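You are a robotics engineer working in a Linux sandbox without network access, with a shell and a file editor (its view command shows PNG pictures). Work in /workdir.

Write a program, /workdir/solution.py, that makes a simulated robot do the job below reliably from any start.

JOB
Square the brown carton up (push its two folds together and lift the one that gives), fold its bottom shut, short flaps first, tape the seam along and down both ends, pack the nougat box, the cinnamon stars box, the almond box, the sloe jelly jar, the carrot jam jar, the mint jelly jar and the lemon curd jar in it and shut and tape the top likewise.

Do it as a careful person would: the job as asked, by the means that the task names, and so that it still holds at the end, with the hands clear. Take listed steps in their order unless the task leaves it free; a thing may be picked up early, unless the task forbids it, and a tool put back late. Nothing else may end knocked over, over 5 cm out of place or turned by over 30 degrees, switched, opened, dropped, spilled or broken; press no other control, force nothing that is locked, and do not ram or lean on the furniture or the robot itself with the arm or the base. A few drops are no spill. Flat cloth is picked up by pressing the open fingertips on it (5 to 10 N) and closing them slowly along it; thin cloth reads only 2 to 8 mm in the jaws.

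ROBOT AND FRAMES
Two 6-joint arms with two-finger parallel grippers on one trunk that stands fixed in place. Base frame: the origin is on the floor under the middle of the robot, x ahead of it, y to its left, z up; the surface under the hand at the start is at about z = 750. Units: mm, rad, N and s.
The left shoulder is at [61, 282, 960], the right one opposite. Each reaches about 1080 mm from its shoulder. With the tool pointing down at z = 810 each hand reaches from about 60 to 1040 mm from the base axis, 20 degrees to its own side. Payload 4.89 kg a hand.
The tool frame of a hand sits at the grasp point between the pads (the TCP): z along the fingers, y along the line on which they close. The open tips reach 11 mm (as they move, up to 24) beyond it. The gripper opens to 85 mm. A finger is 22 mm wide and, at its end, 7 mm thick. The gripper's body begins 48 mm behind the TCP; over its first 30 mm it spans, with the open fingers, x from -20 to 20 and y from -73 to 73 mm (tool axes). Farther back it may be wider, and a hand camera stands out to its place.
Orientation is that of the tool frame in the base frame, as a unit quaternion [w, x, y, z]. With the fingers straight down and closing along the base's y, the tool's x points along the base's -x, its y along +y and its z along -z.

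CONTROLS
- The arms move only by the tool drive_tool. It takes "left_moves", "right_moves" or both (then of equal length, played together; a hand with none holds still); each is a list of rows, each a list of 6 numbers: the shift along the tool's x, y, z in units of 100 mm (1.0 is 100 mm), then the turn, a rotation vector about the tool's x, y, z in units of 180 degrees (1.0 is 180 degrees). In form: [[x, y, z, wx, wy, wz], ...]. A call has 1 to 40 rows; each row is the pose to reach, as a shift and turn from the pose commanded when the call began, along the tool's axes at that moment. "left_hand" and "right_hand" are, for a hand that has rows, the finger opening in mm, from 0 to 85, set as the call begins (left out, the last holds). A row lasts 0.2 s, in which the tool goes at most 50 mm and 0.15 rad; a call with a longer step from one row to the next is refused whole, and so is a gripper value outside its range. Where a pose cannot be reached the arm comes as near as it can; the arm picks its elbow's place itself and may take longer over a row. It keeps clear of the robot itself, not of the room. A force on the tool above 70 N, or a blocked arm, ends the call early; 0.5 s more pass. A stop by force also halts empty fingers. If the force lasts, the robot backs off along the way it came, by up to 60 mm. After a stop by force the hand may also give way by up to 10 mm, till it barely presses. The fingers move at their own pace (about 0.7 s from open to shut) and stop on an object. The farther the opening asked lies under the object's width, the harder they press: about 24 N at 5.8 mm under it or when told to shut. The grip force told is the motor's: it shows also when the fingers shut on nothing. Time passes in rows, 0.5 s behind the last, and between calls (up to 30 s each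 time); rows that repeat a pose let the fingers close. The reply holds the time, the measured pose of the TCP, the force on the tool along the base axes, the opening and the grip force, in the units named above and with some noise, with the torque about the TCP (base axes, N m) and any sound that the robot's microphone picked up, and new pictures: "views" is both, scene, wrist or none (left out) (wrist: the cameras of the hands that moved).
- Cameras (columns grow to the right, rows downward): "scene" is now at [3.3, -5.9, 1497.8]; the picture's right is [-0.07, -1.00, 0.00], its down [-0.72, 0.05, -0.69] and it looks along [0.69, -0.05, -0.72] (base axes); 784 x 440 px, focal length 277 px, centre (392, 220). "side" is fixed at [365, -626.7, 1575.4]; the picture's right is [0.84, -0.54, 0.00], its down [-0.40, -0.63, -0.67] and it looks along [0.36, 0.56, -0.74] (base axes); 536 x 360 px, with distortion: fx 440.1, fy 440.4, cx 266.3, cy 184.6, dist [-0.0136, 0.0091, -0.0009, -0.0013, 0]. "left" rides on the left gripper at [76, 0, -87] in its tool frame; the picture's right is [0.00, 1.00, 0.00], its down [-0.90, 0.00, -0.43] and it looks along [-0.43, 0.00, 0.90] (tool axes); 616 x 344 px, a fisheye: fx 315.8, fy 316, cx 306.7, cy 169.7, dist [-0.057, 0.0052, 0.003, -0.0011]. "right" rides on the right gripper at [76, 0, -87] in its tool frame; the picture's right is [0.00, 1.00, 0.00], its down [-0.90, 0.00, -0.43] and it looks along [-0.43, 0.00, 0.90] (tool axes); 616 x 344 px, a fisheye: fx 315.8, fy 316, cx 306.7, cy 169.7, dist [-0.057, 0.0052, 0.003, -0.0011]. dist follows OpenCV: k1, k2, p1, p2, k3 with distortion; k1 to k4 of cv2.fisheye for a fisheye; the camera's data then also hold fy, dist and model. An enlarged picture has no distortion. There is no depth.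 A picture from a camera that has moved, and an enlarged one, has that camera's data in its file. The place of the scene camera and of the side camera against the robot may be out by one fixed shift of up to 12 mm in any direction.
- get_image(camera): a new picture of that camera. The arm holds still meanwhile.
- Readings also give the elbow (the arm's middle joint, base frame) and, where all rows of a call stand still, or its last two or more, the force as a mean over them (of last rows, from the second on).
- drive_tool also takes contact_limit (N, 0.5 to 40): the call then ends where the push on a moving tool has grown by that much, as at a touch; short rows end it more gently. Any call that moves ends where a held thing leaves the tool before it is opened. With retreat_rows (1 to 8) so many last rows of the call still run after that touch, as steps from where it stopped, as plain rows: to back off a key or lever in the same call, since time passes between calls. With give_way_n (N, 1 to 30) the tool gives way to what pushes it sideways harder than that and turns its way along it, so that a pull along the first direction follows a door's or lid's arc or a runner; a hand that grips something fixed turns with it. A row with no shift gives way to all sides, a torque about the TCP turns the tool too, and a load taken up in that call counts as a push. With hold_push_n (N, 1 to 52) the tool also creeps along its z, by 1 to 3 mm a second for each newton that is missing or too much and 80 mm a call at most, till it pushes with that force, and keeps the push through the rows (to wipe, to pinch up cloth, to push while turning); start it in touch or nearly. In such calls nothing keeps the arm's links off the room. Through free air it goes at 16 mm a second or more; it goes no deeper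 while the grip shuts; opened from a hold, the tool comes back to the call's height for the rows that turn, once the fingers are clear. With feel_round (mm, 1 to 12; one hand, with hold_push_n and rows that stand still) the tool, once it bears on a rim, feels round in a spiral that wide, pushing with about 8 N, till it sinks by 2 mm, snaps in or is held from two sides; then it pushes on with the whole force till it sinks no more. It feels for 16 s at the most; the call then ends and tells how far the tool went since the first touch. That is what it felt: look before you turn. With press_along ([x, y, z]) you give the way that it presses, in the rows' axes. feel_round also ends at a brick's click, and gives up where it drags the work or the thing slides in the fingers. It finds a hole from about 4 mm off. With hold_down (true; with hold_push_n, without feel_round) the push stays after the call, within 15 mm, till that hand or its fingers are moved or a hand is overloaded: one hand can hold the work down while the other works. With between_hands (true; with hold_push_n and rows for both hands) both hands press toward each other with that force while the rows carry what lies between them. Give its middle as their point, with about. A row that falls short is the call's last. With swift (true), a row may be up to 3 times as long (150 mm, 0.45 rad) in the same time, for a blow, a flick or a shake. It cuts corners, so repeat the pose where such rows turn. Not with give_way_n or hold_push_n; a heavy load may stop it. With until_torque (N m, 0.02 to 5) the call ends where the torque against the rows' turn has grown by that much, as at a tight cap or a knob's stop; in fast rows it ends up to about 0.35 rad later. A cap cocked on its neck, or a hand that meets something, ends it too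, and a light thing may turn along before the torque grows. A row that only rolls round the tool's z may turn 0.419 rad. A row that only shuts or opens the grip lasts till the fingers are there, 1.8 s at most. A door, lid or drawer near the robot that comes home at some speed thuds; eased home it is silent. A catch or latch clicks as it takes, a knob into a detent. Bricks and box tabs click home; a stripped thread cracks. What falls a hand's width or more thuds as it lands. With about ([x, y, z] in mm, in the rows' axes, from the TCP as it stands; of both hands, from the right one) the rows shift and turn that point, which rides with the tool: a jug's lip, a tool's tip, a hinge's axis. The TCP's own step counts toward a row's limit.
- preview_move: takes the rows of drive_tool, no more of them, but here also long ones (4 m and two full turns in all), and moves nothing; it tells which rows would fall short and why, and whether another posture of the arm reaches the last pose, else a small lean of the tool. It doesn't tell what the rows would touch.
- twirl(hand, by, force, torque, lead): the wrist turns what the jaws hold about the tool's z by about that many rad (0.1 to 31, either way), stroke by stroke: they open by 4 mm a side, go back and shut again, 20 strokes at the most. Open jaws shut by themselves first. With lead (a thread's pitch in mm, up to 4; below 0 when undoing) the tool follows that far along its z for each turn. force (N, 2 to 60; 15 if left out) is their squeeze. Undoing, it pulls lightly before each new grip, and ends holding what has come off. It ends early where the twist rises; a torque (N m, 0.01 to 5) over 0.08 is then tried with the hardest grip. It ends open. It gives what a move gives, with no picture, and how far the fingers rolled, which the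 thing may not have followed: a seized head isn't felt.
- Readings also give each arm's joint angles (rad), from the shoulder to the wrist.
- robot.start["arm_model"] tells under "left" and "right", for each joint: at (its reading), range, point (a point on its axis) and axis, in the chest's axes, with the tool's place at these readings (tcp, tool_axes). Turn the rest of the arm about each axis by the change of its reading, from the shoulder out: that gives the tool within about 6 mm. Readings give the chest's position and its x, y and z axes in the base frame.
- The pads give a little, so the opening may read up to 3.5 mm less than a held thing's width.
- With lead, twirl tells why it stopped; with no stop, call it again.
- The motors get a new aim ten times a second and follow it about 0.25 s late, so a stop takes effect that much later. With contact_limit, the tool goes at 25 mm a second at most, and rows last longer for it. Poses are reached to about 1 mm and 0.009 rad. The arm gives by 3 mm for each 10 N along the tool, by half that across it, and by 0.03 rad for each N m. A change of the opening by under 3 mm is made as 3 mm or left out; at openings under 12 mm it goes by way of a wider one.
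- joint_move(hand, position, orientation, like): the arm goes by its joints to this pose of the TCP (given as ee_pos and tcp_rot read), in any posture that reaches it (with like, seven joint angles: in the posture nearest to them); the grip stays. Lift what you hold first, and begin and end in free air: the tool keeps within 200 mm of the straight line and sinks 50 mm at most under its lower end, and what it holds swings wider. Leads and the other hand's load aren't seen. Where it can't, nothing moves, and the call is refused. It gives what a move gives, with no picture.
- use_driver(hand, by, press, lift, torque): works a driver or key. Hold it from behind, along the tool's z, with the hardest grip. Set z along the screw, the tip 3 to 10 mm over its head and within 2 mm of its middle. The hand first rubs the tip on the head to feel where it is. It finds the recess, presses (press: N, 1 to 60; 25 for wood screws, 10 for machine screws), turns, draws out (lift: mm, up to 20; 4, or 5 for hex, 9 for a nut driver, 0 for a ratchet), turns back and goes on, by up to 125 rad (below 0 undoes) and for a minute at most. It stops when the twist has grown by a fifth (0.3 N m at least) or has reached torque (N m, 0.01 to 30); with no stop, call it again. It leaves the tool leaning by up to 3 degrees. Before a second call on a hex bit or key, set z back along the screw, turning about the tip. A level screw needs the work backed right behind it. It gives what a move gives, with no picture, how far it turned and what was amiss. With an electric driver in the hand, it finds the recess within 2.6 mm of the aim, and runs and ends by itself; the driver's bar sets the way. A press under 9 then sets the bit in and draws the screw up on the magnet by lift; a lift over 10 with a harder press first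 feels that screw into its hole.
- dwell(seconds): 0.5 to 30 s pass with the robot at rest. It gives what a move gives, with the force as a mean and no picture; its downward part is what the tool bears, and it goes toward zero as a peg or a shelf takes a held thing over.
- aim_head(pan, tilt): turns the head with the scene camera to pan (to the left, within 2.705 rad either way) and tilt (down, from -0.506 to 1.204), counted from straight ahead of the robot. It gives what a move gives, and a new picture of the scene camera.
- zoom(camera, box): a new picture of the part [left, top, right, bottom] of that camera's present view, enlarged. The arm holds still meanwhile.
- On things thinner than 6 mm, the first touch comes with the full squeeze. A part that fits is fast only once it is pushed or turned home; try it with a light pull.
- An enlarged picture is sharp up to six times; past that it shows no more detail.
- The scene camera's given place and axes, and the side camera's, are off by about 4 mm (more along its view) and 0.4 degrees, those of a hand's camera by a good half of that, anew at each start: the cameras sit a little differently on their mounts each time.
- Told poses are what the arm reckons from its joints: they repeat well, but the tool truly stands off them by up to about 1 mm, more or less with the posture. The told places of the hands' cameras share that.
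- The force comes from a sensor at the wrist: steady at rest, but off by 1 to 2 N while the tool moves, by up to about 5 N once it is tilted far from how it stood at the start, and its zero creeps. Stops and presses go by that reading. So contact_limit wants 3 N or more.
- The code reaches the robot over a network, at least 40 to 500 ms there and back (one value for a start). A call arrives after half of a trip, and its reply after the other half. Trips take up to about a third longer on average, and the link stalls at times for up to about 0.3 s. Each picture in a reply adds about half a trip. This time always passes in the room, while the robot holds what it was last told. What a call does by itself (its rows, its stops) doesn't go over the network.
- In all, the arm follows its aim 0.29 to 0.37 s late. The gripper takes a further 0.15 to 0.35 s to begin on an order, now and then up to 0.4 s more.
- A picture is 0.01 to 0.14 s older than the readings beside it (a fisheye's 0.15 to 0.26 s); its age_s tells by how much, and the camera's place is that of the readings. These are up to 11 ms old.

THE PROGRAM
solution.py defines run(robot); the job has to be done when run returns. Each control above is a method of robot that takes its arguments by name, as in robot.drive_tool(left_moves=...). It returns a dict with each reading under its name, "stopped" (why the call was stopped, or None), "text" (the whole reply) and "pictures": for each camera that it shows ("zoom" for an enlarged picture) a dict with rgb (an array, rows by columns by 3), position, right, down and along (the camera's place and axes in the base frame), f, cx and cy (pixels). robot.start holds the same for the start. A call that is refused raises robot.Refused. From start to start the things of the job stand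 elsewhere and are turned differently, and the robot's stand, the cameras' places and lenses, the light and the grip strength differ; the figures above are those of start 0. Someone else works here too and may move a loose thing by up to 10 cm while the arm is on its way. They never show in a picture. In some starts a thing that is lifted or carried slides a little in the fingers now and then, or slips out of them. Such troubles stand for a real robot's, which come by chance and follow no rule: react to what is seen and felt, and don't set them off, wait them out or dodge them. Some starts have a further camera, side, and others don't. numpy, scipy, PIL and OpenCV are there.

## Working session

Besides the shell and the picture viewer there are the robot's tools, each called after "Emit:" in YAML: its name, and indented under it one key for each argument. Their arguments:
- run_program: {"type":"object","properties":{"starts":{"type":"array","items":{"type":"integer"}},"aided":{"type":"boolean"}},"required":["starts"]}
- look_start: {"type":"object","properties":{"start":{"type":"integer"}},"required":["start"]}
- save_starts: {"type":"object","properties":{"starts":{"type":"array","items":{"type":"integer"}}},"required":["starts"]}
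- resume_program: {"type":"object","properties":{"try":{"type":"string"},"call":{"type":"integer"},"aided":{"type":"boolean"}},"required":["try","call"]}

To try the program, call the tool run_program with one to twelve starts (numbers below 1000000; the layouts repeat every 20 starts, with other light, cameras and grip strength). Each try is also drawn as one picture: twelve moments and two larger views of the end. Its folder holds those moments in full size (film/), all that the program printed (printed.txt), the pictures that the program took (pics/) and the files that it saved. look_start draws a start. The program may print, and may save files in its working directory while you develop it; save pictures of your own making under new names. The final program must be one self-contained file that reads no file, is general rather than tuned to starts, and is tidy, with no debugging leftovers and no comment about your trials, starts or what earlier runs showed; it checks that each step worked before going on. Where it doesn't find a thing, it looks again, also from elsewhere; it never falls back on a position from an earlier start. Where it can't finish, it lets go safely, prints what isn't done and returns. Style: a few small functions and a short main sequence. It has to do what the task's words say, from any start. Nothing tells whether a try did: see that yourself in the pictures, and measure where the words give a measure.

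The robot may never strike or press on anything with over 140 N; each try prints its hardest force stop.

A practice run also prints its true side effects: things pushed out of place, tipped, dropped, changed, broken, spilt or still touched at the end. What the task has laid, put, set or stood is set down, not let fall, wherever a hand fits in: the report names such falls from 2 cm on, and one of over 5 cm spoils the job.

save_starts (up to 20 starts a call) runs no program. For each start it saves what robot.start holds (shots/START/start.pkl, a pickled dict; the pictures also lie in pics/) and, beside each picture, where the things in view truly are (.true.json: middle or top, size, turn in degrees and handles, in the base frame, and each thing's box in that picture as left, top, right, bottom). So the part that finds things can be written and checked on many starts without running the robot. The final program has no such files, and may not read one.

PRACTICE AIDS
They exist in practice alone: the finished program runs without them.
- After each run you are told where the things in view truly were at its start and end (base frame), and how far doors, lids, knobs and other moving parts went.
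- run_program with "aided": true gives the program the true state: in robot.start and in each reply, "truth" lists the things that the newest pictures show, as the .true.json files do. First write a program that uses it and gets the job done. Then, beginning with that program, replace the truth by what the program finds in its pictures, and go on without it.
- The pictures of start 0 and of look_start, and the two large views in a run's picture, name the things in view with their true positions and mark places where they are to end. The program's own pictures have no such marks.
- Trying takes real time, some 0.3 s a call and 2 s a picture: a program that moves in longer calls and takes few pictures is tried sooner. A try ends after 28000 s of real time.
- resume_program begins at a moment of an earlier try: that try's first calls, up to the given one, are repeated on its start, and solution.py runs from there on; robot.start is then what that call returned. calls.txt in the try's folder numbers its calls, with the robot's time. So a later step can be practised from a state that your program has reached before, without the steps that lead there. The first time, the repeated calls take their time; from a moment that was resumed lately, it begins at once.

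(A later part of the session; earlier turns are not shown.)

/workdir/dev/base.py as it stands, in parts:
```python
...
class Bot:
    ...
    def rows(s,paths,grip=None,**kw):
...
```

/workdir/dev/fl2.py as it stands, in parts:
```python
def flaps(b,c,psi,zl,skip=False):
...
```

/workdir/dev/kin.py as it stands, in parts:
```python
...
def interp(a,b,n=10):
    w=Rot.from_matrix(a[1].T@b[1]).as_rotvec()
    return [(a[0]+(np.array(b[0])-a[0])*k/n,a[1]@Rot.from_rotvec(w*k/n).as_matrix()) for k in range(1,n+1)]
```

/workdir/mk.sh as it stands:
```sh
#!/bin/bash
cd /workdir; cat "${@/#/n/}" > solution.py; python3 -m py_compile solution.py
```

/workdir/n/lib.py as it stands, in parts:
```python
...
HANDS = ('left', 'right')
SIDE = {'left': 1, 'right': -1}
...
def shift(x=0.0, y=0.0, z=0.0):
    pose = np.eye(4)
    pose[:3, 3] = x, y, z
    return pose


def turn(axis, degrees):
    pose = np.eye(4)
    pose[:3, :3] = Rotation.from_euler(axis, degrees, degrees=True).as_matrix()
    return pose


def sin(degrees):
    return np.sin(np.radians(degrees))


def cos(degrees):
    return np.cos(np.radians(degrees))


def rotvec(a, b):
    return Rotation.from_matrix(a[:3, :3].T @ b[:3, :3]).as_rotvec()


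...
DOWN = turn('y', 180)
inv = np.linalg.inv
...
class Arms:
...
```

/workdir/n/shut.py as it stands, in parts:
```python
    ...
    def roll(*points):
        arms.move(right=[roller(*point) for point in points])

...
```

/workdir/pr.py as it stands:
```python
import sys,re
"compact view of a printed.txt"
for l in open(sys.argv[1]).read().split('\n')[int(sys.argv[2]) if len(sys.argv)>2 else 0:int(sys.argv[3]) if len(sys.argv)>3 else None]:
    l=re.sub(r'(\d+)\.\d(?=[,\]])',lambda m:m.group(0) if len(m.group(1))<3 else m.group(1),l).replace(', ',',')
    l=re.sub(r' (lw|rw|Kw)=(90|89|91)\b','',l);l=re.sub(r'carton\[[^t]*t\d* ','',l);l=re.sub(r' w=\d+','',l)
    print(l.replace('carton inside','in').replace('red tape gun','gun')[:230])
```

```bash
cd /workdir; for d in runs/032_*; do echo $d $(head -1 $d/log.txt | cut -c1-13) $(tail -2 $d/log.txt | grep -o 't=[0-9.]* w=[0-9]*' | tail -1) $(ls $d/k*.pkl | wc -l); done; for n in 25 31 37 22; do grep FAILED runs/032_start$n/log.txt | sed -E 's/.*FAILED//' | cut -c1-420; done; python3 pr.py runs/032_start22/log.txt 1 7 | cut -c1-200; python3 - <<'EOF'
import json,glob
for f in sorted(glob.glob('/workdir/runs/032_start22/pics/*.json'))[:0]: print(f)
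import pickle
for f in sorted(glob.glob('/workdir/runs/032_start22/k*.pkl')):
    d=pickle.load(open(f,'rb')); print(d['tag'],d['time'],[(k,d['fresh'][k]['centre'],d['fresh'][k]['tilt']) for k in('mint jelly jar','brown carton') if k in d['fresh']])
EOF
```

```text
runs/032_start20 T0 1798479432 t=77.2 w=611 12
runs/032_start21 T0 1798479536 t=75.8 w=585 12
runs/032_start22 T0 1798479345 t=28.7 w=204 6
runs/032_start23 T0 1798479544 t=93.8 w=684 12
runs/032_start24 T0 1798479352 t=89.4 w=697 12
runs/032_start25 T0 1798479434 t=29.3 w=249 6
runs/032_start28 T0 1798479420 t=74.8 w=600 12
runs/032_start31 T0 1798479556 t=22.6 w=195 6
runs/032_start35 T0 1798479346 t=83.2 w=676 12
runs/032_start36 T0 1798479550 t=75.0 w=568 12
runs/032_start37 T0 1798479348 t=26.2 w=213 6
runs/032_start38 T0 1798479425 t=76.1 w=602 12
 a pose was out of reach t=29.3 w=249 L [407.7, 62.5, 836.4] F[0.4, -1.9, -0.1] w38.0 | R [407.7, -150.1, 834.9] F[-1.0, 1.7, 1.0] w38.0 | ["right hand out of reach, approached as far as the arm can: row 17 (row 17: the arm would meet the robot's body; short by 10.0 mm and 0.122 rad)"]
 a pose was out of reach t=22.6 w=195 L [455.2, -8.5, 825.6] F[-0.3, -2.6, 0.9] w38.1 | R [454.1, -208.8, 818.0] F[-1.5, -0.8, 3.2] w38.1 | ["right hand out of reach, approached as far as the arm can: row 18 (row 18: the arm would meet the robot's body; short by 5.0 mm and 0.052 rad)"]
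 a pose was out of reach t=26.2 w=213 L [454.0, -1.5, 825.8] F[0.6, -1.4, 2.8] w38.0 | R [453.5, -202.3, 817.9] F[-0.2, 0.6, 1.9] w38.0 | ["right hand out of reach, approached as far as the arm can: row 18 (row 18: the arm would meet the robot's body; short by 5.0 mm and 0.052 rad)"]
 stopped in row 20 (left hand): the arm was blocked (arm near the robot's body); the commanded pose is now the measured one t=28.7 w=204 L [409.9, 194.6, 803.7] F[-1.0, -1.9, -2.9] w38.0 | R [411.0, -23.7, 802.6] F[2.2, 1.8, 1.1] w38.0 | ["left hand out of reach, approached as far as the arm can: row 20 (row 20: the arm would meet the robot's body; short by 3.0 mm and 0.035 rad)", 'right hand out of reach, approached
park t=2.5 L [540,360,1129] F[-0.7,0.3,-0.6] w85.2 | R [539,-319,1130] F[-0.2,-0.3,-0.3] w85.2 | 
      in[513,187,838] y-90 t gun[559,-154,791] y3.0 t0 lw=2
pressed t=12.5 L [536,291,803] F[-8.2,-3.9,38.8] w0.0 | R [535,-63.1,787] F[0.3,0.2,-0.4] w0.0 | 
rel t=22.8 L [515,284,879] F[-0.2,0.7,0.4] w0.0 | R [515,-137,947] F[-0.9,0.6,-1.2] w0.0 | 
      in[516,170,838] y-90 t lw=2 gun[559,-154,791] y3.0 t0
FAILED stopped in row 20 (left hand): the arm was blocked (arm near the robot's body); the commanded pose is now the measured one t=28.7 L [409,194,803] F[-1.0,-1.9,-2.9] w38.0 | R [411,-23.7,802] F[2
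survey 2.5 [('mint jelly jar', [572.0, 333.0, 794.0], 0), ('brown carton', [555.0, 187.0, 764.0], 0)]
hover 7.0 [('mint jelly jar', [572.0, 333.0, 794.0], 0), ('brown carton', [555.0, 187.0, 764.0], 0)]
hover 7.0 [('mint jelly jar', [572.0, 333.0, 794.0], 0), ('brown carton', [555.0, 187.0, 764.0], 0)]
hover 7.0 [('mint jelly jar', [572.0, 333.0, 794.0], 0), ('brown carton', [555.0, 187.0, 764.0], 0)]
tube 22.8 [('mint jelly jar', [573.0, 309.0, 790.0], 83), ('brown carton', [558.0, 170.0, 764.0], 0)]
failed 28.7 [('mint jelly jar', [573.0, 309.0, 790.0], 83), ('brown carton', [558.0, 170.0, 764.0], 0)]
```

View /workdir/runs/032_start22/film.png

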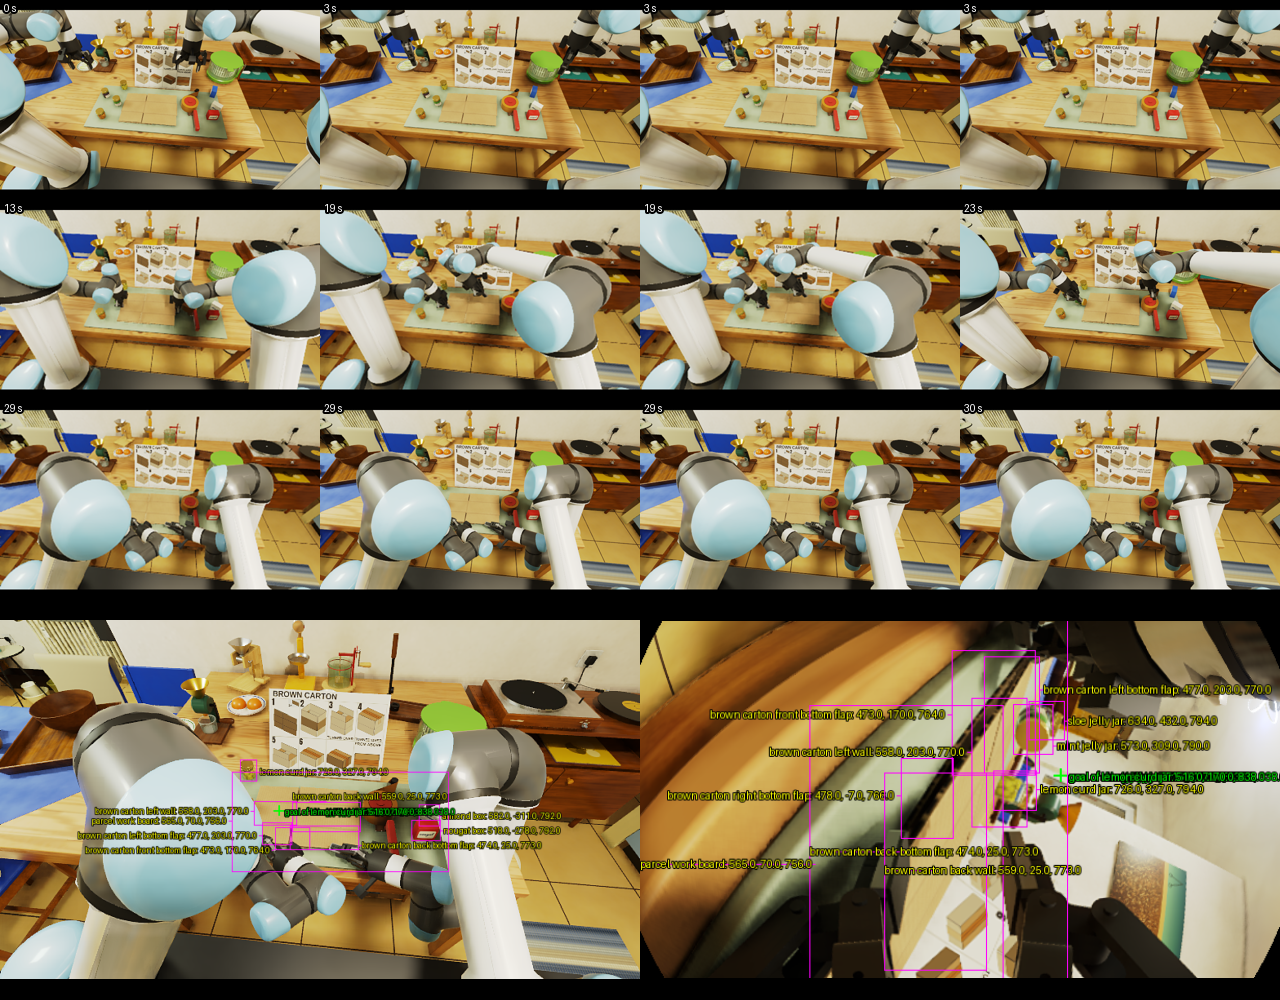

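```bash
cd /workdir && cat > t4.py <<'EOF'
import json,numpy as np
exec(open('n/lib.py').read())
def things(n):
    T={}
    for c in('scene','left','right','side'):
        try:
            for t in json.load(open(f'shots/{n}/pics/000_{c}.true.json'))['things']: T[t['name']]=t
        except FileNotFoundError: pass
    return T
prof=[(11,7,24),(11,10,7),(11,14,-13),(12,21,-21),(14,28,-30),(14,62,-63),(20,62,-78)]
P=[]
for (a,b,c),(d,e,f) in zip(prof,prof[1:]):
    for t in np.linspace(0,1,6):
        x,y,z=a+(d-a)*t,b+(e-b)*t,c+(f-c)*t
        P+=[(sx*x,sy*y,z,1) for sx in(1,-1) for sy in np.linspace(-1,1,7)]
P+=[(x,y,z,1) for x,z in((65,-70),(88.6,-81),(100.7,-106)) for y in(-17,0,17)];P=np.array(P).T
def clear(x,L0,A0,A1,L1,jars,up=0):
    m=99,None
    for ang,sq,dz in [(2,-4,z) for z in(60,40,20,0)]+[(a,np.interp(a,[0,6,14,30],[11,10,5,0]),0) for a in(8,14,20,25,30,40,55,70,80,92)]:
        lean=np.interp(ang,[A0,A1,55,90],[L0,0,0,L1]);z=22*sin(max(lean,0))-2+up*max(lean,0)/L1
        y=145*cos(min(ang,55))+210+(4*sin(ang) if ang<70 else (4-z*cos(ang))/sin(ang))
        Q=(shift(655+x,-113+y-sq,766+z+dz)@turn('x',-lean)@turn('z',-90)@DOWN@shift(11,0,-24))@P
        for j in jars:
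            d=np.maximum(np.hypot(Q[0]-j[0],Q[1]-j[1])-25.5,Q[2]-826).min()
            if d<m[0]: m=round(d),ang
    return m
for n in range(20):
    T=things(n);o=np.array(T['brown carton inside']['top'])-(613,137,838)
    jars=[(np.array(t['centre'])-o)[:2] for k,t in T.items() if 'jar' in k]
    near=[j.round().astype(int).tolist() for j in jars if 200<j[1]<305 and j[0]<780]
    print(n,near,'now',clear(-20,0,10,25,25,jars),'|',*[(x,clear(x,-20,14,40,25,jars,8)) for x in(-35,-20,0,20)])
EOF
python3 t4.py
cat > n/pv3.py <<'EOF'
def run(robot):
    home = Arms(robot).aim
    def pinch(hand, frame, angle, back, rise, slope, pitch):
        side = SIDE[hand]; along = {'left': 2, 'right': -14}[hand] + rise
        return frame @ shift(-103 - back, 105 * side) @ turn('x', 90 - angle) @ shift(0, 2 * side, along) @ turn('y', slope * back - pitch) @ DOWN
    for o in ((-100, -50), (-110, -60), (-55, -112), (-65, -122), (-110, 13), (-110, 100)):
        res = []
        for angle in (33, 38):
          for slope, pitch in ((.3, 45), (.45, 45), (.6, 45), (.45, 40)):
            tube = shift(655 + o[0], 79 + o[1] - 72.5 * cos(angle), 766 + 72.5 * sin(angle)); rows = {}
            for h in HANDS:
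                p = pinch(h, tube, angle, 0, 0, slope, pitch)
                s = shift(p[0, 3] - 60, p[1, 3] + 70, 930) @ turn('z', -45) @ turn('y', -30) @ DOWN if h == 'left' else shift(p[0, 3] - 55, p[1, 3] - 50, 930) @ turn('y', -25) @ turn('z', 45) @ DOWN
                rows[h] = [s] + [pinch(h, tube, angle, b, r, slope, pitch) for b, r in ((42, 25), (40, 10), (26, 6), (12, 2), (0, 0))]
            t = robot.preview_move(**{h + '_moves': [[*map(float, (inv(home[h]) @ e)[:3, 3] / 100), *map(float, rotvec(home[h], e) / np.pi)] for e in rows[h]] for h in HANDS})['text']
            res.append('ok' if 'every row' in t else '/'.join(m[0][0] + m[1].replace(' ', '') + ':' + m[2] for m in re.findall(r'(\w+) hand would fall short: row ([\d, ]+).*?short by (\d+)', t)))
        print(o, res)
EOF
./mk.sh lib.py pv3.py
```

```text
0 [[630, 303]] now (0, 92) | (-35, (8, 92)) (-20, (8, 92)) (0, (8, 92)) (20, (8, 92))
1 [] now (25, 2) | (-35, (30, 92)) (-20, (33, 92)) (0, (13, 92)) (20, (8, 92))
2 [[672, 283]] now (-9, 2) | (-35, (11, 92)) (-20, (8, 2)) (0, (-6, 2)) (20, (-9, 2))
3 [] now (27, 92) | (-35, (26, 92)) (-20, (27, 92)) (0, (31, 92)) (20, (31, 92))
4 [] now (42, 92) | (-35, (42, 92)) (-20, (42, 92)) (0, (26, 92)) (20, (23, 92))
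5 [] now (0, 92) | (-35, (8, 92)) (-20, (8, 92)) (0, (8, 92)) (20, (8, 92))
6 [[566, 293]] now (10, 2) | (-35, (12, 92)) (-20, (24, 92)) (0, (26, 92)) (20, (26, 92))
7 [] now (0, 92) | (-35, (8, 92)) (-20, (8, 92)) (0, (15, 92)) (20, (24, 80))
8 [] now (18, 92) | (-35, (8, 92)) (-20, (19, 92)) (0, (26, 92)) (20, (26, 92))
9 [] now (18, 92) | (-35, (26, 92)) (-20, (26, 92)) (0, (29, 92)) (20, (31, 92))
10 [[550, 272]] now (12, 2) | (-35, (13, 2)) (-20, (18, 92)) (0, (11, 92)) (20, (8, 92))
11 [[725, 296]] now (12, 92) | (-35, (12, 92)) (-20, (12, 92)) (0, (12, 92)) (20, (8, 92))
12 [[722, 289], [532, 297]] now (15, 92) | (-35, (15, 92)) (-20, (15, 92)) (0, (22, 92)) (20, (8, 92))
13 [[746, 303]] now (18, 92) | (-35, (16, 92)) (-20, (22, 92)) (0, (26, 92)) (20, (26, 92))
14 [] now (0, 92) | (-35, (8, 92)) (-20, (8, 92)) (0, (8, 92)) (20, (9, 92))
15 [[555, 299]] now (17, 2) | (-35, (23, 92)) (-20, (28, 92)) (0, (26, 92)) (20, (22, 92))
16 [] now (21, 92) | (-35, (26, 92)) (-20, (26, 92)) (0, (26, 92)) (20, (26, 92))
17 [] now (18, 92) | (-35, (8, 92)) (-20, (20, 92)) (0, (26, 92)) (20, (26, 92))
18 [[718, 287]] now (13, 2) | (-35, (8, 92)) (-20, (15, 92)) (0, (20, 2)) (20, (8, 92))
19 [[759, 302]] now (25, 2) | (-35, (28, 92)) (-20, (38, 92)) (0, (37, 92)) (20, (30, 92))
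```

Emit:
run_program:
  starts: [25]
  aided: true

```text
start 25: the program ran to its end; ended at 24 s after 48 calls; force stops 0; side effects: none; picture: runs/033_start25/film.png
truly, at the start (base frame, mm): brown carton middle [555.0, 87.0, 764.0], turned -90.0 degrees; nougat box middle [522.0, -408.0, 792.0], turned -81.0 degrees; brown carton inside top [513.0, 87.0, 838.0], turned -90.0 degrees; cinnamon stars box middle [636.0, -403.0, 792.0], turned 94.0 degrees; almond box middle [719.0, -380.0, 792.0], turned -90.0 degrees; sloe jelly jar middle [686.0, 287.0, 794.0], turned 40.0 degrees; carrot jam jar middle [510.0, 288.0, 794.0], turned -151.0 degrees; mint jelly jar middle [600.0, 263.0, 794.0], turned 149.0 degrees; lemon curd jar middle [711.0, 150.0, 794.0], turned -177.0 degrees; red tape gun middle [558.0, -254.0, 791.0], turned 3.0 degrees; brown carton back wall middle [555.0, -58.0, 773.0], turned to 178.0 degrees (shut 90.0, open 0.0); brown carton back bottom flap middle [470.0, -57.0, 773.0], turned to 0.0 degrees (shut 90.0, open 0.0); brown carton back top flap middle [640.0, -58.0, 773.0], turned to 0.0 degrees (shut 90.0, open 0.0); parcel work board middle [565.0, -30.0, 756.0], turned -90.0 degrees; brown carton left wall middle [555.0, 120.0, 770.0], turned to 2.0 degrees (shut 90.0, open 0.0); brown carton left top flap middle [636.0, 120.0, 770.0], turned to 0.0 degrees (shut 90.0, open 0.0)
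truly, at the end (base frame, mm): brown carton middle [555.0, 87.0, 764.0], turned -90.0 degrees; nougat box middle [522.0, -408.0, 792.0], turned -81.0 degrees; brown carton inside top [513.0, 87.0, 838.0], turned -90.0 degrees; cinnamon stars box middle [636.0, -403.0, 792.0], turned 94.0 degrees; almond box middle [719.0, -380.0, 792.0], turned -90.0 degrees; sloe jelly jar middle [686.0, 287.0, 794.0], turned 40.0 degrees; carrot jam jar middle [510.0, 288.0, 794.0], turned -151.0 degrees; mint jelly jar middle [600.0, 263.0, 794.0], turned 149.0 degrees; lemon curd jar middle [711.0, 150.0, 794.0], turned -177.0 degrees; red tape gun middle [558.0, -254.0, 791.0], turned 3.0 degrees; brown carton back wall middle [555.0, -58.0, 773.0], turned to 178.0 degrees (shut 90.0, open 0.0); brown carton back bottom flap middle [470.0, -57.0, 773.0], turned to 0.0 degrees (shut 90.0, open 0.0); brown carton back top flap middle [640.0, -58.0, 773.0], turned to 0.0 degrees (shut 90.0, open 0.0); parcel work board middle [565.0, -30.0, 756.0], turned -90.0 degrees; brown carton left wall middle [555.0, 120.0, 770.0], turned to 2.0 degrees (shut 90.0, open 0.0); brown carton left top flap middle [636.0, 120.0, 770.0], turned to 0.0 degrees (shut 90.0, open 0.0)
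truly, parts that move: brown carton back wall turns from 90 (shut) to 0 (open) degrees: 178 at the start, 178 to 178 on the way, 178 at the end; brown carton back bottom flap turns from 90 (shut) to 0 (open) degrees: 0 at the start, 0 to 0 on the way, 0 at the end; brown carton back top flap turns from 90 (shut) to 0 (open) degrees: 0 at the start, 0 to 0 on the way, 0 at the end; brown carton left wall turns from 90 (shut) to 0 (open) degrees: 2 at the start, 2 to 2 on the way, 2 at the end; brown carton left top flap turns from 90 (shut) to 0 (open) degrees: 0 at the start, 0 to 0 on the way, 0 at the end
(-100, -50) ['l2,3,4,5,6:12/r2,3,4,5,6:28', 'l4,5,6:10/r2,3,4,5,6:10', 'l5,6:16/r3,4,5,6:4', 'l5,6:15/r3,4,5,6:16', 'l3,4,5,6:11/r2,3,4,5,6:11', 'l4,5,6:5/r3,4,5,6:15', 'l5,6:12', 'l5,6:9']
(-110, -60) ['l2,3,4,5,6:6/r2,3,4,5,6:51', 'l4,5,6:7/r2,3,4,5,6:40', 'l5,6:15/r2,3,4,5,6:24', 'l5,6:12/r2:29', 'l4,5,6:15/r2,3,4,5,6:43', 'l5,6:18/r2,3,4,5,6:32', 'l5,6:10/r2,4,5,6:13', 'l5,6:7/r2,3,4,5,6:18']
(-55, -112) ['l2,3,4,5,6:11/r2,3,4,5,6:8', 'l4,5,6:8', 'l5,6:15', 'l5,6:13', 'l3,4,5,6:8/r3,4,5,6:16', 'l4,5,6:4', 'l5,6:12', 'l5,6:8']
(-65, -122) ['l2,3,4,5,6:5/r2,3,4,5,6:33', 'l4,5,6:6/r3,4,5,6:6', 'l5,6:14/r5,6:15', 'l5,6:11', 'l4,5,6:14/r2,3,4,5,6:27', 'l5,6:16/r4,5,6:8', 'l5,6:10', 'l5,6:6']
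(-110, 13) ['l2,3,4,5,6:13/r3,4,5,6:6', 'l4,5,6:16', 'l4,5,6:6', 'l4,5,6:6', 'l2,3,4,5,6:5', 'l4,5,6:9', 'l5,6:16', 'l5,6:14']
(-110, 100) ['l2:3', 'l2,3:6', 'l3,4,5,6:4', 'l3,4,5,6:12', 'ok', 'ok', 'ok', 'ok']
```

```bash
cd /workdir && cat > data.py <<'EOF'
import pickle,glob,cv2,numpy as np
def load(pat,*tags):
    out=[]
    for f in sorted(glob.glob(f'/workdir/runs/{pat}/k*.pkl')):
        d=pickle.load(open(f,'rb')); d['run']=f.split('/')[-2]; d['file']=f
        if not tags or any(d['tag'].startswith(t) for t in tags): out.append(d)
    return out
def sheet(ims,cols,w,name='m'):
    h=round(w*ims[0].shape[0]/ims[0].shape[1]); ims=[cv2.resize(np.ascontiguousarray(i[...,::-1]),(w,h),interpolation=cv2.INTER_AREA) for i in ims]
    while len(ims)%cols: ims.append(ims[0]*0)
    cv2.imwrite(f'/workdir/v/{name}.png',np.vstack([np.hstack(ims[i:i+cols]) for i in range(0,len(ims),cols)]))
EOF
python3 - <<'EOF'
from data import *
D=load('032*','survey')
sheet([d['pic']['rgb'][70:370] for d in D],2,784)
print([(d['run'][-2:],round(d['pic']['f'])) for d in D]); print(D[0]['pic'].keys())
EOF
```

```text
[('20', 680), ('21', 704), ('22', 636), ('23', 635), ('24', 656), ('25', 634), ('28', 682), ('31', 659), ('35', 634), ('36', 639), ('37', 656), ('38', 634)]
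dict_keys(['position', 'right', 'down', 'along', 'f', 'cx', 'cy', 'age_s', 'rgb'])
```

View /workdir/v/m.png

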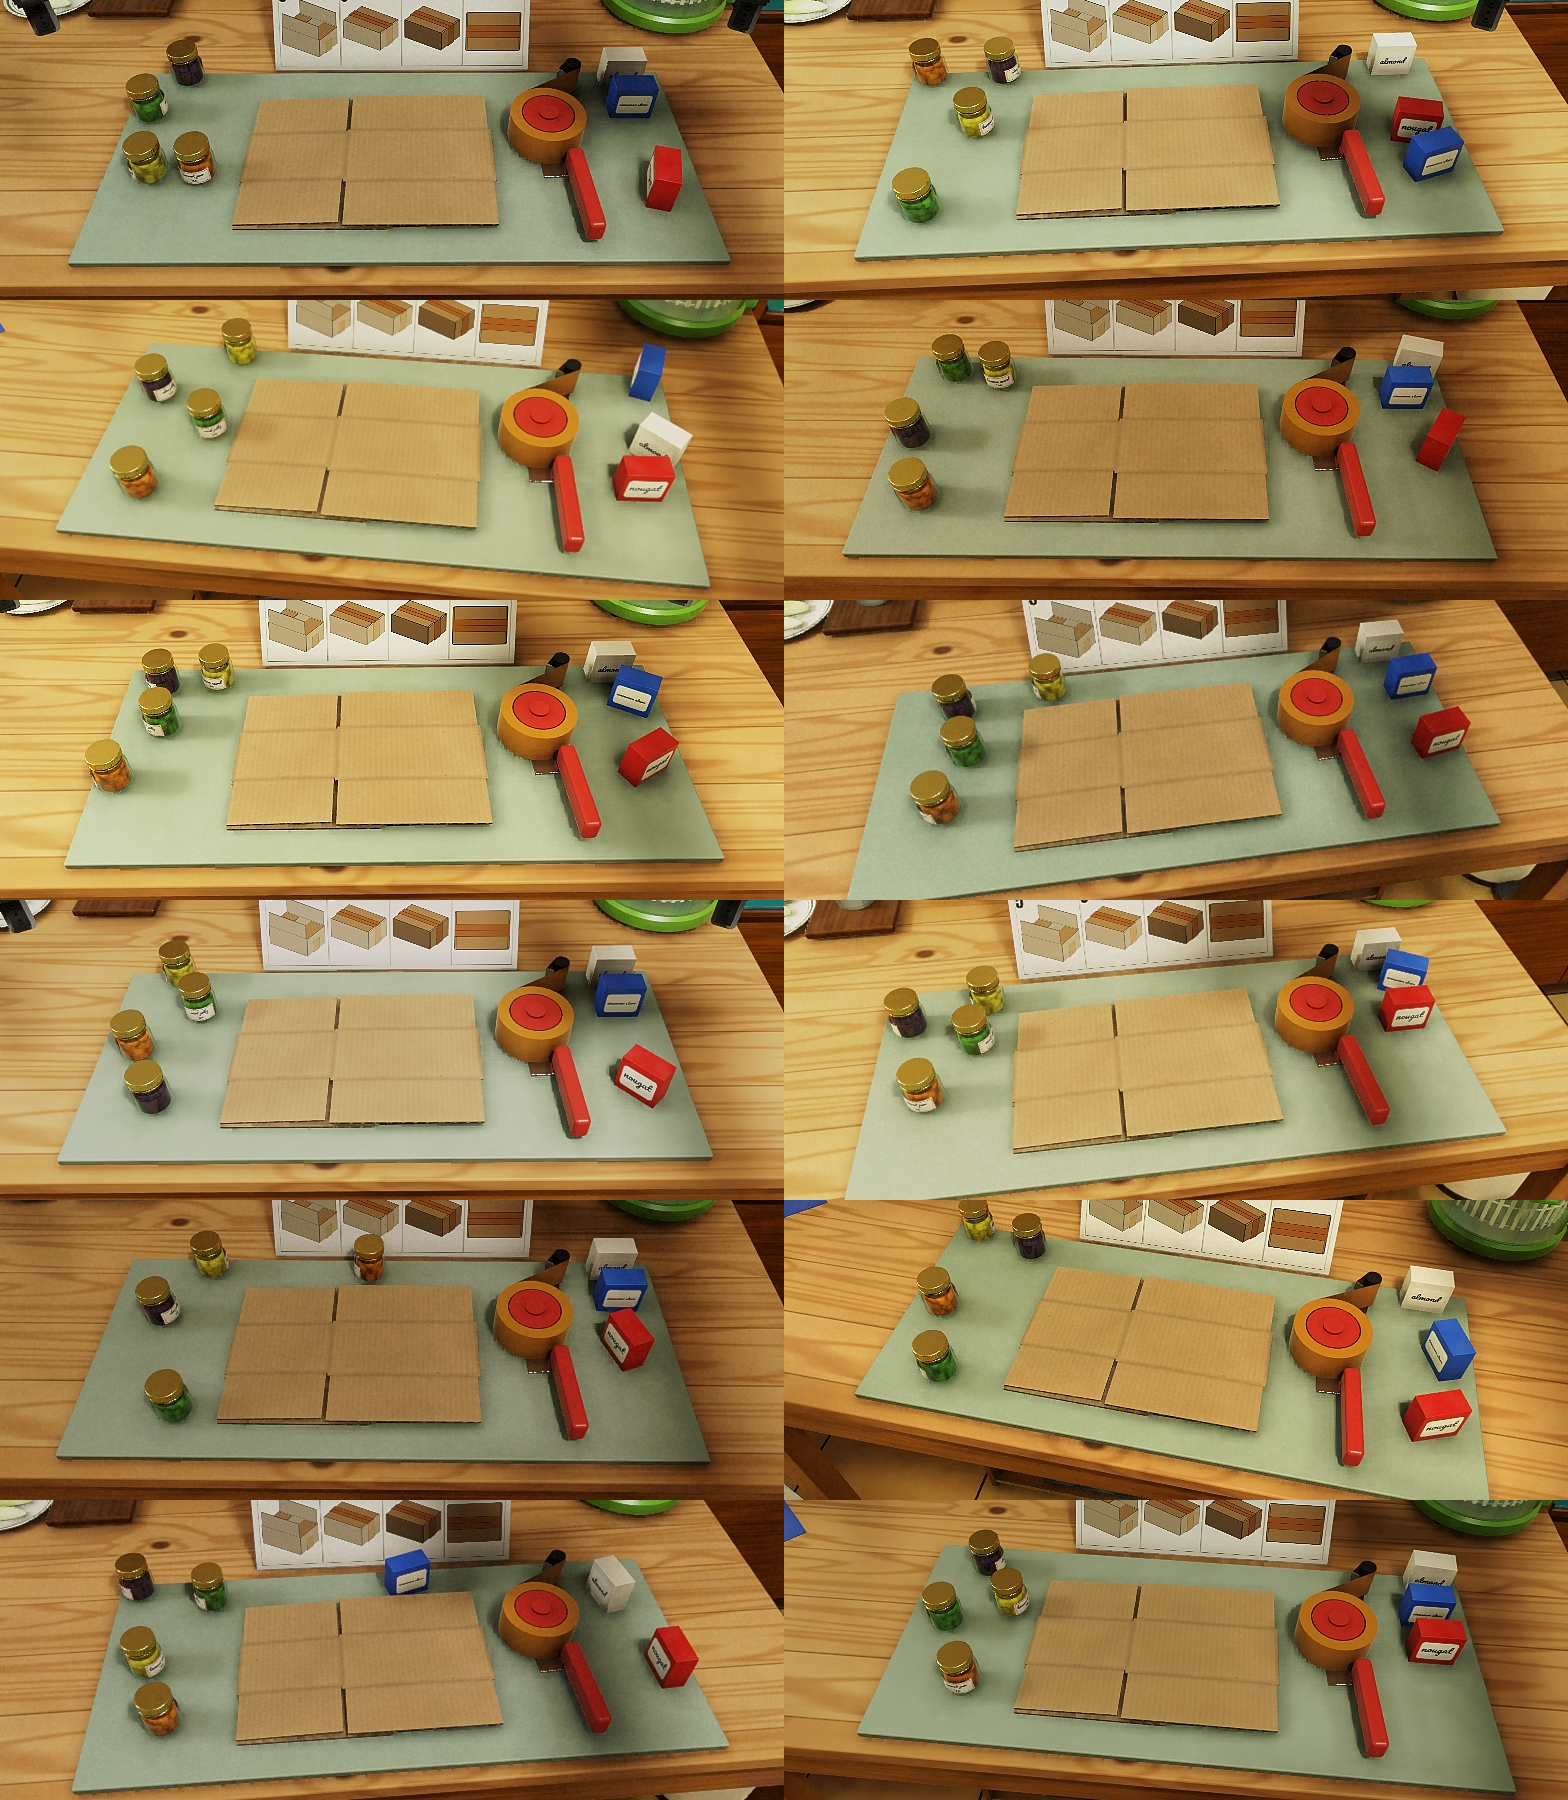

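```bash
cd /workdir && cat > n/see.py <<'EOF'
# ---------------------------------------------------------------- pictures

class View:
    """A picture with its camera, and the direction and strength of its edges."""

    def __init__(self, picture, offset=0):
        self.camera = picture
        self.eye = np.array(picture['position']) + offset
        self.axes = np.array([picture[axis] for axis in ('right', 'down', 'along')])
        self.logs = np.log(cv2.GaussianBlur(picture['rgb'].astype(np.float32), (0, 0), 0.9) + 12)
        bright = self.logs.mean(axis=2, keepdims=True)
        channels = np.dstack([bright, 1.5 * (self.logs - bright)])
        slope = cv2.Sobel(channels, -1, 1, 0) / 8 + 1j * cv2.Sobel(channels, -1, 0, 1) / 8
        doubled = (slope ** 2).sum(axis=2)
        doubled /= np.abs(doubled) + 0.03 * np.sqrt(np.abs(doubled)) + 1e-9
        self.edges = np.dstack([doubled.real, doubled.imag]).astype(np.float32)

    def pixels(self, points):
        """Where points are in the picture, as column + 1j * row."""
        camera = self.camera
        x, y, z = np.moveaxis((points - self.eye) @ self.axes.T, -1, 0)
        scale = 1 / np.maximum(z, 1)
        if camera.get('model') == 'fisheye':
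            off_axis = np.hypot(x, y) + 1e-9
            angle = np.arctan2(off_axis, z).clip(max=1.5)
            scale = angle * np.polyval([*camera['dist'][::-1], 1], angle ** 2) / off_axis
        return camera['cx'] + camera['f'] * x * scale + 1j * (camera['cy'] + camera.get('fy', camera['f']) * y * scale)

    def read(self, image, pixels):
        rows = np.pad(pixels.ravel(), (0, -pixels.size % 1024)).reshape(-1, 1024)
        values = cv2.remap(image, rows.real.astype(np.float32), rows.imag.astype(np.float32), cv2.INTER_LINEAR)
        return values.reshape(-1, image.shape[2])[:pixels.size].reshape(*pixels.shape, -1)

    def tint(self, points):
        """How much redder and how much bluer than green the points look."""
        logs = self.read(self.logs, self.pixels(points))
        return logs[..., ::2] - logs[..., 1:2]

    def agreement(self, points, ways, blur):
        """How plainly an edge runs through each point along its way; blur in mm."""
        pixels = self.pixels(points)
        way = (self.pixels(points + ways) - pixels) ** 2
        sigma = max(0.5, blur * self.camera['f'] / np.linalg.norm(points.reshape(-1, 3)[0] - self.eye))
        edges = self.read(cv2.GaussianBlur(self.edges, (0, 0), sigma), pixels)
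        return -(edges[..., 0] * way.real + edges[..., 1] * way.imag) / (np.abs(way) + 1e-12)

    def shows(self, points, panels):
        """Which points are in the picture and behind none of the panels."""
        pixels, (height, width) = self.pixels(points), self.logs.shape[:2]
        u, v = panels[:, 1] - panels[:, 0], panels[:, -1] - panels[:, 0]
        sight = (self.eye - points) @ np.linalg.pinv(np.stack([u, v, np.cross(u, v)], axis=1))
        start = (points - panels[:, :1]) @ np.linalg.pinv(np.stack([u, v, np.cross(u, v)], axis=1))
        part = -start[..., 2] / (sight[..., 2] + 1e-15)
        hit = (start + part[..., None] * sight)[..., :2]
        hidden = ((part > 0.012) & (np.abs(hit - 0.5).max(axis=-1) < 0.5)).any(axis=0)
        return ~hidden & (abs(pixels.real / width - 0.5) < 0.49) & (abs(pixels.imag / height - 0.5) < 0.49)


def dots(panels):
    """Points along the borders of panels, and the border's direction at each."""
    sides = np.roll(panels, -1, axis=-2) - panels
    count = 32 // panels.shape[-2]
    points = panels[..., None, :] + sides[..., None, :] * (np.arange(count)[:, None] + 0.5) / count
    ways = np.broadcast_to(sides[..., None, :] / 50, points.shape)
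    return points.reshape(len(panels), -1, 3), ways.reshape(len(panels), -1, 3)


def fit(views, shape, guesses, spread, blur=5):
    """The values near the guesses for which shape's outline lies best on the pictures' edges, and how well."""
    random = np.random.default_rng(0)
    best, spread = np.atleast_2d(guesses).astype(float), np.array(spread, float)
    for _ in range(7):
        tries = best[np.arange(max(700, len(best))) % len(best)]
        tries[len(best):] += spread * random.uniform(-1, 1, tries[len(best):].shape)
        panels = shape(tries)
        points, ways = dots(panels)
        shown = [view.shows(points[0], panels[0]) for view in views]
        scores = np.hstack([view.agreement(points[:, mask], ways[:, mask], blur) if mask.any() else tries[:, :1] * 0
                            for view, mask in zip(views, shown)]).mean(axis=1)
        best, spread, blur = tries[np.argsort(-scores)[:14]], spread * 0.6, blur * 0.62
    return best[0], scores.max()


def placed(values, local):
    """local moved and turned by each row of values: x, y, z and yaw come first there."""
    x, y, z, yaw = values.T[:4, :, None, None]
    ground = (local[..., 0] + 1j * local[..., 1]) * np.exp(1j * np.radians(yaw)) + x + 1j * y
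    return np.stack([ground.real, ground.imag, local[..., 2] + z + 0 * ground.real], axis=-1)


def ring(radius, z=0):
    angles = np.arange(16) * 22.5
    return np.c_[radius * cos(angles), radius * sin(angles), [z] * 16] * [1.01, 1.01, 1]


def oblong(x, y, length, width, z=0):
    corners = np.array([(-1, -1), (1, -1), (1, 1), (-1, 1), (-1, -1)]) * [length / 2, width / 2] + [x, y]
    return np.c_[np.concatenate([np.linspace(a, b, 4, endpoint=False) for a, b in zip(corners, corners[1:])]), [z] * 16]


def carton_panels(values, posture):
    """Walls and upper flaps. values: x, y, z under the middle, yaw, the walls' angle, and how far
    the right, far, left and near flaps are folded. posture: 'lying', 'bottom up' or 'upright'."""
    short, fold = 72.5 * np.exp(1j * np.radians(values[:, 4:5])), values[:, 5:9]
    start = np.array([-105, 105, 105, -105]) + np.array([-1, -1, 1, 1]) * short
    end = np.roll(start, -1, axis=1)
    out = -1j * (end - start) / abs(end - start)
    hinge = np.array([48, 44, 48, 44]) + 0 * fold
    foot = -50 + 0 * fold if posture == 'upright' else -hinge - 73.5
    a, b, rim = start + 3.7 * out, end + 3.7 * out, hinge + 2 * sin(fold)
    reach, rise, inset = -73.5 * sin(fold) * out, rim + 73.5 * cos(fold), 2j * out
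    ground = np.hstack([np.stack([a, b, b, a], -1), np.stack([a + inset, b - inset, b - inset + reach, a + inset + reach], -1)])
    up = np.hstack([np.stack([foot, foot, hinge, hinge], -1), np.stack([rim, rim, rise, rise], -1)])
    if posture == 'lying':
        return placed(values, np.stack([-up, -ground.real, ground.imag + short.imag[..., None] + 3.7], -1))
    return placed(values, np.stack([ground.real, ground.imag, up - foot[0, 0]], -1))
EOF
cat > tv.py <<'EOF'
import time
from data import *
exec(open('n/lib.py').read()); exec(open('n/see.py').read())
np.set_printoptions(precision=1,suppress=True,linewidth=200)
def draw(view,panels,col=(0,255,255)):
    im=view.camera['rgb'].copy(); P,_=dots(panels); m=view.shows(P[0],panels[0])
    for p in view.pixels(P[0][m]): cv2.circle(im,(round(p.real*8),round(p.imag*8)),10,col,-1,cv2.LINE_AA,3)
    return im
def lying_truth(K):
    a=K.get('brown carton left wall',K.get('brown carton right wall'))['now']; t=K['brown carton inside']; yaw=t['yaw']+90
    c=shift(*t['top'])@turn('z',yaw)@shift(42,-72.5*cos(a))
    return np.array([c[0,3],c[1,3],762,yaw,a,0,0,0,0])
def standing_truth(K,upright=False):
    t=K['brown carton']; psi=(t['yaw']+90)%180-90
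    if upright: c=shift(*t['centre'])@turn('z',psi)@shift(y=74.5); return np.array([c[0,3],c[1,3],762,psi,90])
    a=180-K['brown carton back wall']['now']; c=shift(*t['centre'])@turn('z',psi)@shift(72.5*cos(a),72.5*sin(a)+2)
    return np.array([c[0,3],c[1,3],762,psi,a])
OFF={}
def calib(run):
    if run not in OFF:
        H=load(run,'hover'); g=lying_truth(H[0]['known']); L=lambda v:carton_panels(v,'lying')
        s,q=fit([View(H[2]['pic'])],L,g,[20,20,18,3,0,0,0,0,0]); OFF[run]=(g-s)[:3]
    return OFF[run]
if __name__=='__main__':
    ims=[]
    for run in sorted({d['run'] for d in load('032*','survey')}):
        H=load(run,'hover'); g=lying_truth(H[0]['known']); L=lambda v:carton_panels(v,'lying'); t0=time.time()
        W=[View(h['pic']) for h in H[:2]]; g0=g+[8,-9,0,2,0,0,0,0,0]
        w,q=fit(W,L,g0,[20,20,0,4,0,0,0,0,0]); t1=time.time()-t0
        each=[(fit([v],L,g0,[20,20,0,4,0,0,0,0,0])[0]-g)[[0,1,3]] for v in W]
        s,q2=fit([View(H[2]['pic'])],L,g0,[20,20,18,3,0,0,0,0,0])
        S=load(run,'survey')[0]; s2,q3=fit([View(S['pic'])],L,g0,[20,20,18,3,0,0,0,0,0])
        print(run[-2:],'wrists',(w-g)[[0,1,3]],'%.2f'%q,*each,'scene',(s-g)[:4],'%.2f'%q2,(s2-g)[:4],'%.2f'%q3,'%.1fs'%t1)
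        if len(ims)<6: ims+=[draw(W[0],L(w[None])),draw(W[1],L(w[None])),draw(View(H[2]['pic']),L(s[None]))]
    sheet(ims,3,520)
EOF
python3 tv.py
```

```text
20 wrists [0.8 0.6 0.4] 0.34 [-1.1  1.2  0.7] [ 1.4 -0.   0. ] scene [-6.6 -8.4 -7.9 -0.1] 0.55 [-5.7 -7.9 -8.   0.4] 0.60 0.6s
21 wrists [1.5 1.2 1. ] 0.32 [1.8 1.1 0.9] [1.  1.9 1.4] scene [9.1 0.3 2.1 0.6] 0.56 [ 7.4 -3.   3.6 -0.7] 0.59 0.5s
22 wrists [0.7 0.7 0.2] 0.30 [22.4  1.8 -1.9] [0.9 3.7 0.8] scene [-2.5  8.3  0.9 -1.1] 0.56 [-0.1 11.3  0.8  0.1] 0.59 0.5s
23 wrists [-1.7  1.9  0.6] 0.27 [25.1  2.4 -0.9] [ 9.2 -1.1 -2.3] scene [ 1.9  9.9 -1.6  0.5] 0.57 [ 2.3  9.7 -0.1  0.4] 0.59 0.5s
24 wrists [3.4 2.2 0.7] 0.31 [4.1 2.2 1. ] [0.6 2.5 1. ] scene [-4.   5.  -7.6  0.4] 0.56 [-5.5  1.8 -6.2 -1. ] 0.59 0.3s
25 wrists [1.1 1.3 0.9] 0.29 [-2.3  3.1  0.6] [3.  0.2 0.4] scene [-6.7  3.3 -6.4 -0.4] 0.57 [-6.2  2.4 -7.2 -0.7] 0.60 0.4s
28 wrists [-1.9  5.1  0.9] 0.29 [-3.   5.6  0.5] [23.2  2.3  3.5] scene [ -2.1  10.9 -10.    0.2] 0.53 [-4.9  7.6 -7.4 -1.1] 0.56 0.5s
31 wrists [ 2.1 -1.6 -1.3] 0.34 [ 3.3 -1.3 -0.8] [-3.   1.7  0.5] scene [-19.9   7.5  -0.4  -0.6] 0.55 [-19.4   5.4  -1.6  -1.3] 0.58 0.5s
35 wrists [1.3 3.5 0.6] 0.32 [1.5 4.3 0.8] [ 2.7  1.1 -0.1] scene [-2.1 13.6 -0.4  0.1] 0.58 [-1.2 14.3  0.6  0.5] 0.60 0.5s
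36 wrists [-0.7 -0.8 -0.3] 0.34 [ 2.  -0.4  0.2] [ 2.5 -2.3 -2.3] scene [ 5.3  5.3 -1.7  0.5] 0.58 [ 5.9  5.6 -1.4  0.6] 0.61 0.4s
37 wrists [-2.5 -0.9  0.1] 0.35 [-3.5 -2.  -0.5] [ 1.  -1.8 -0.8] scene [-16.3  -2.7  -6.   -0.4] 0.58 [-16.1  -4.6  -6.3  -1.2] 0.61 0.3s
38 wrists [ 0.1 -0.1 -0.1] 0.30 [-5.4  2.3 -1.3] [ 0.9 -0.6 -0.4] scene [-1.6 -8.1 -4.6  0. ] 0.58 [-0.2 -7.8 -4.4  0.3] 0.62 0.5s
```

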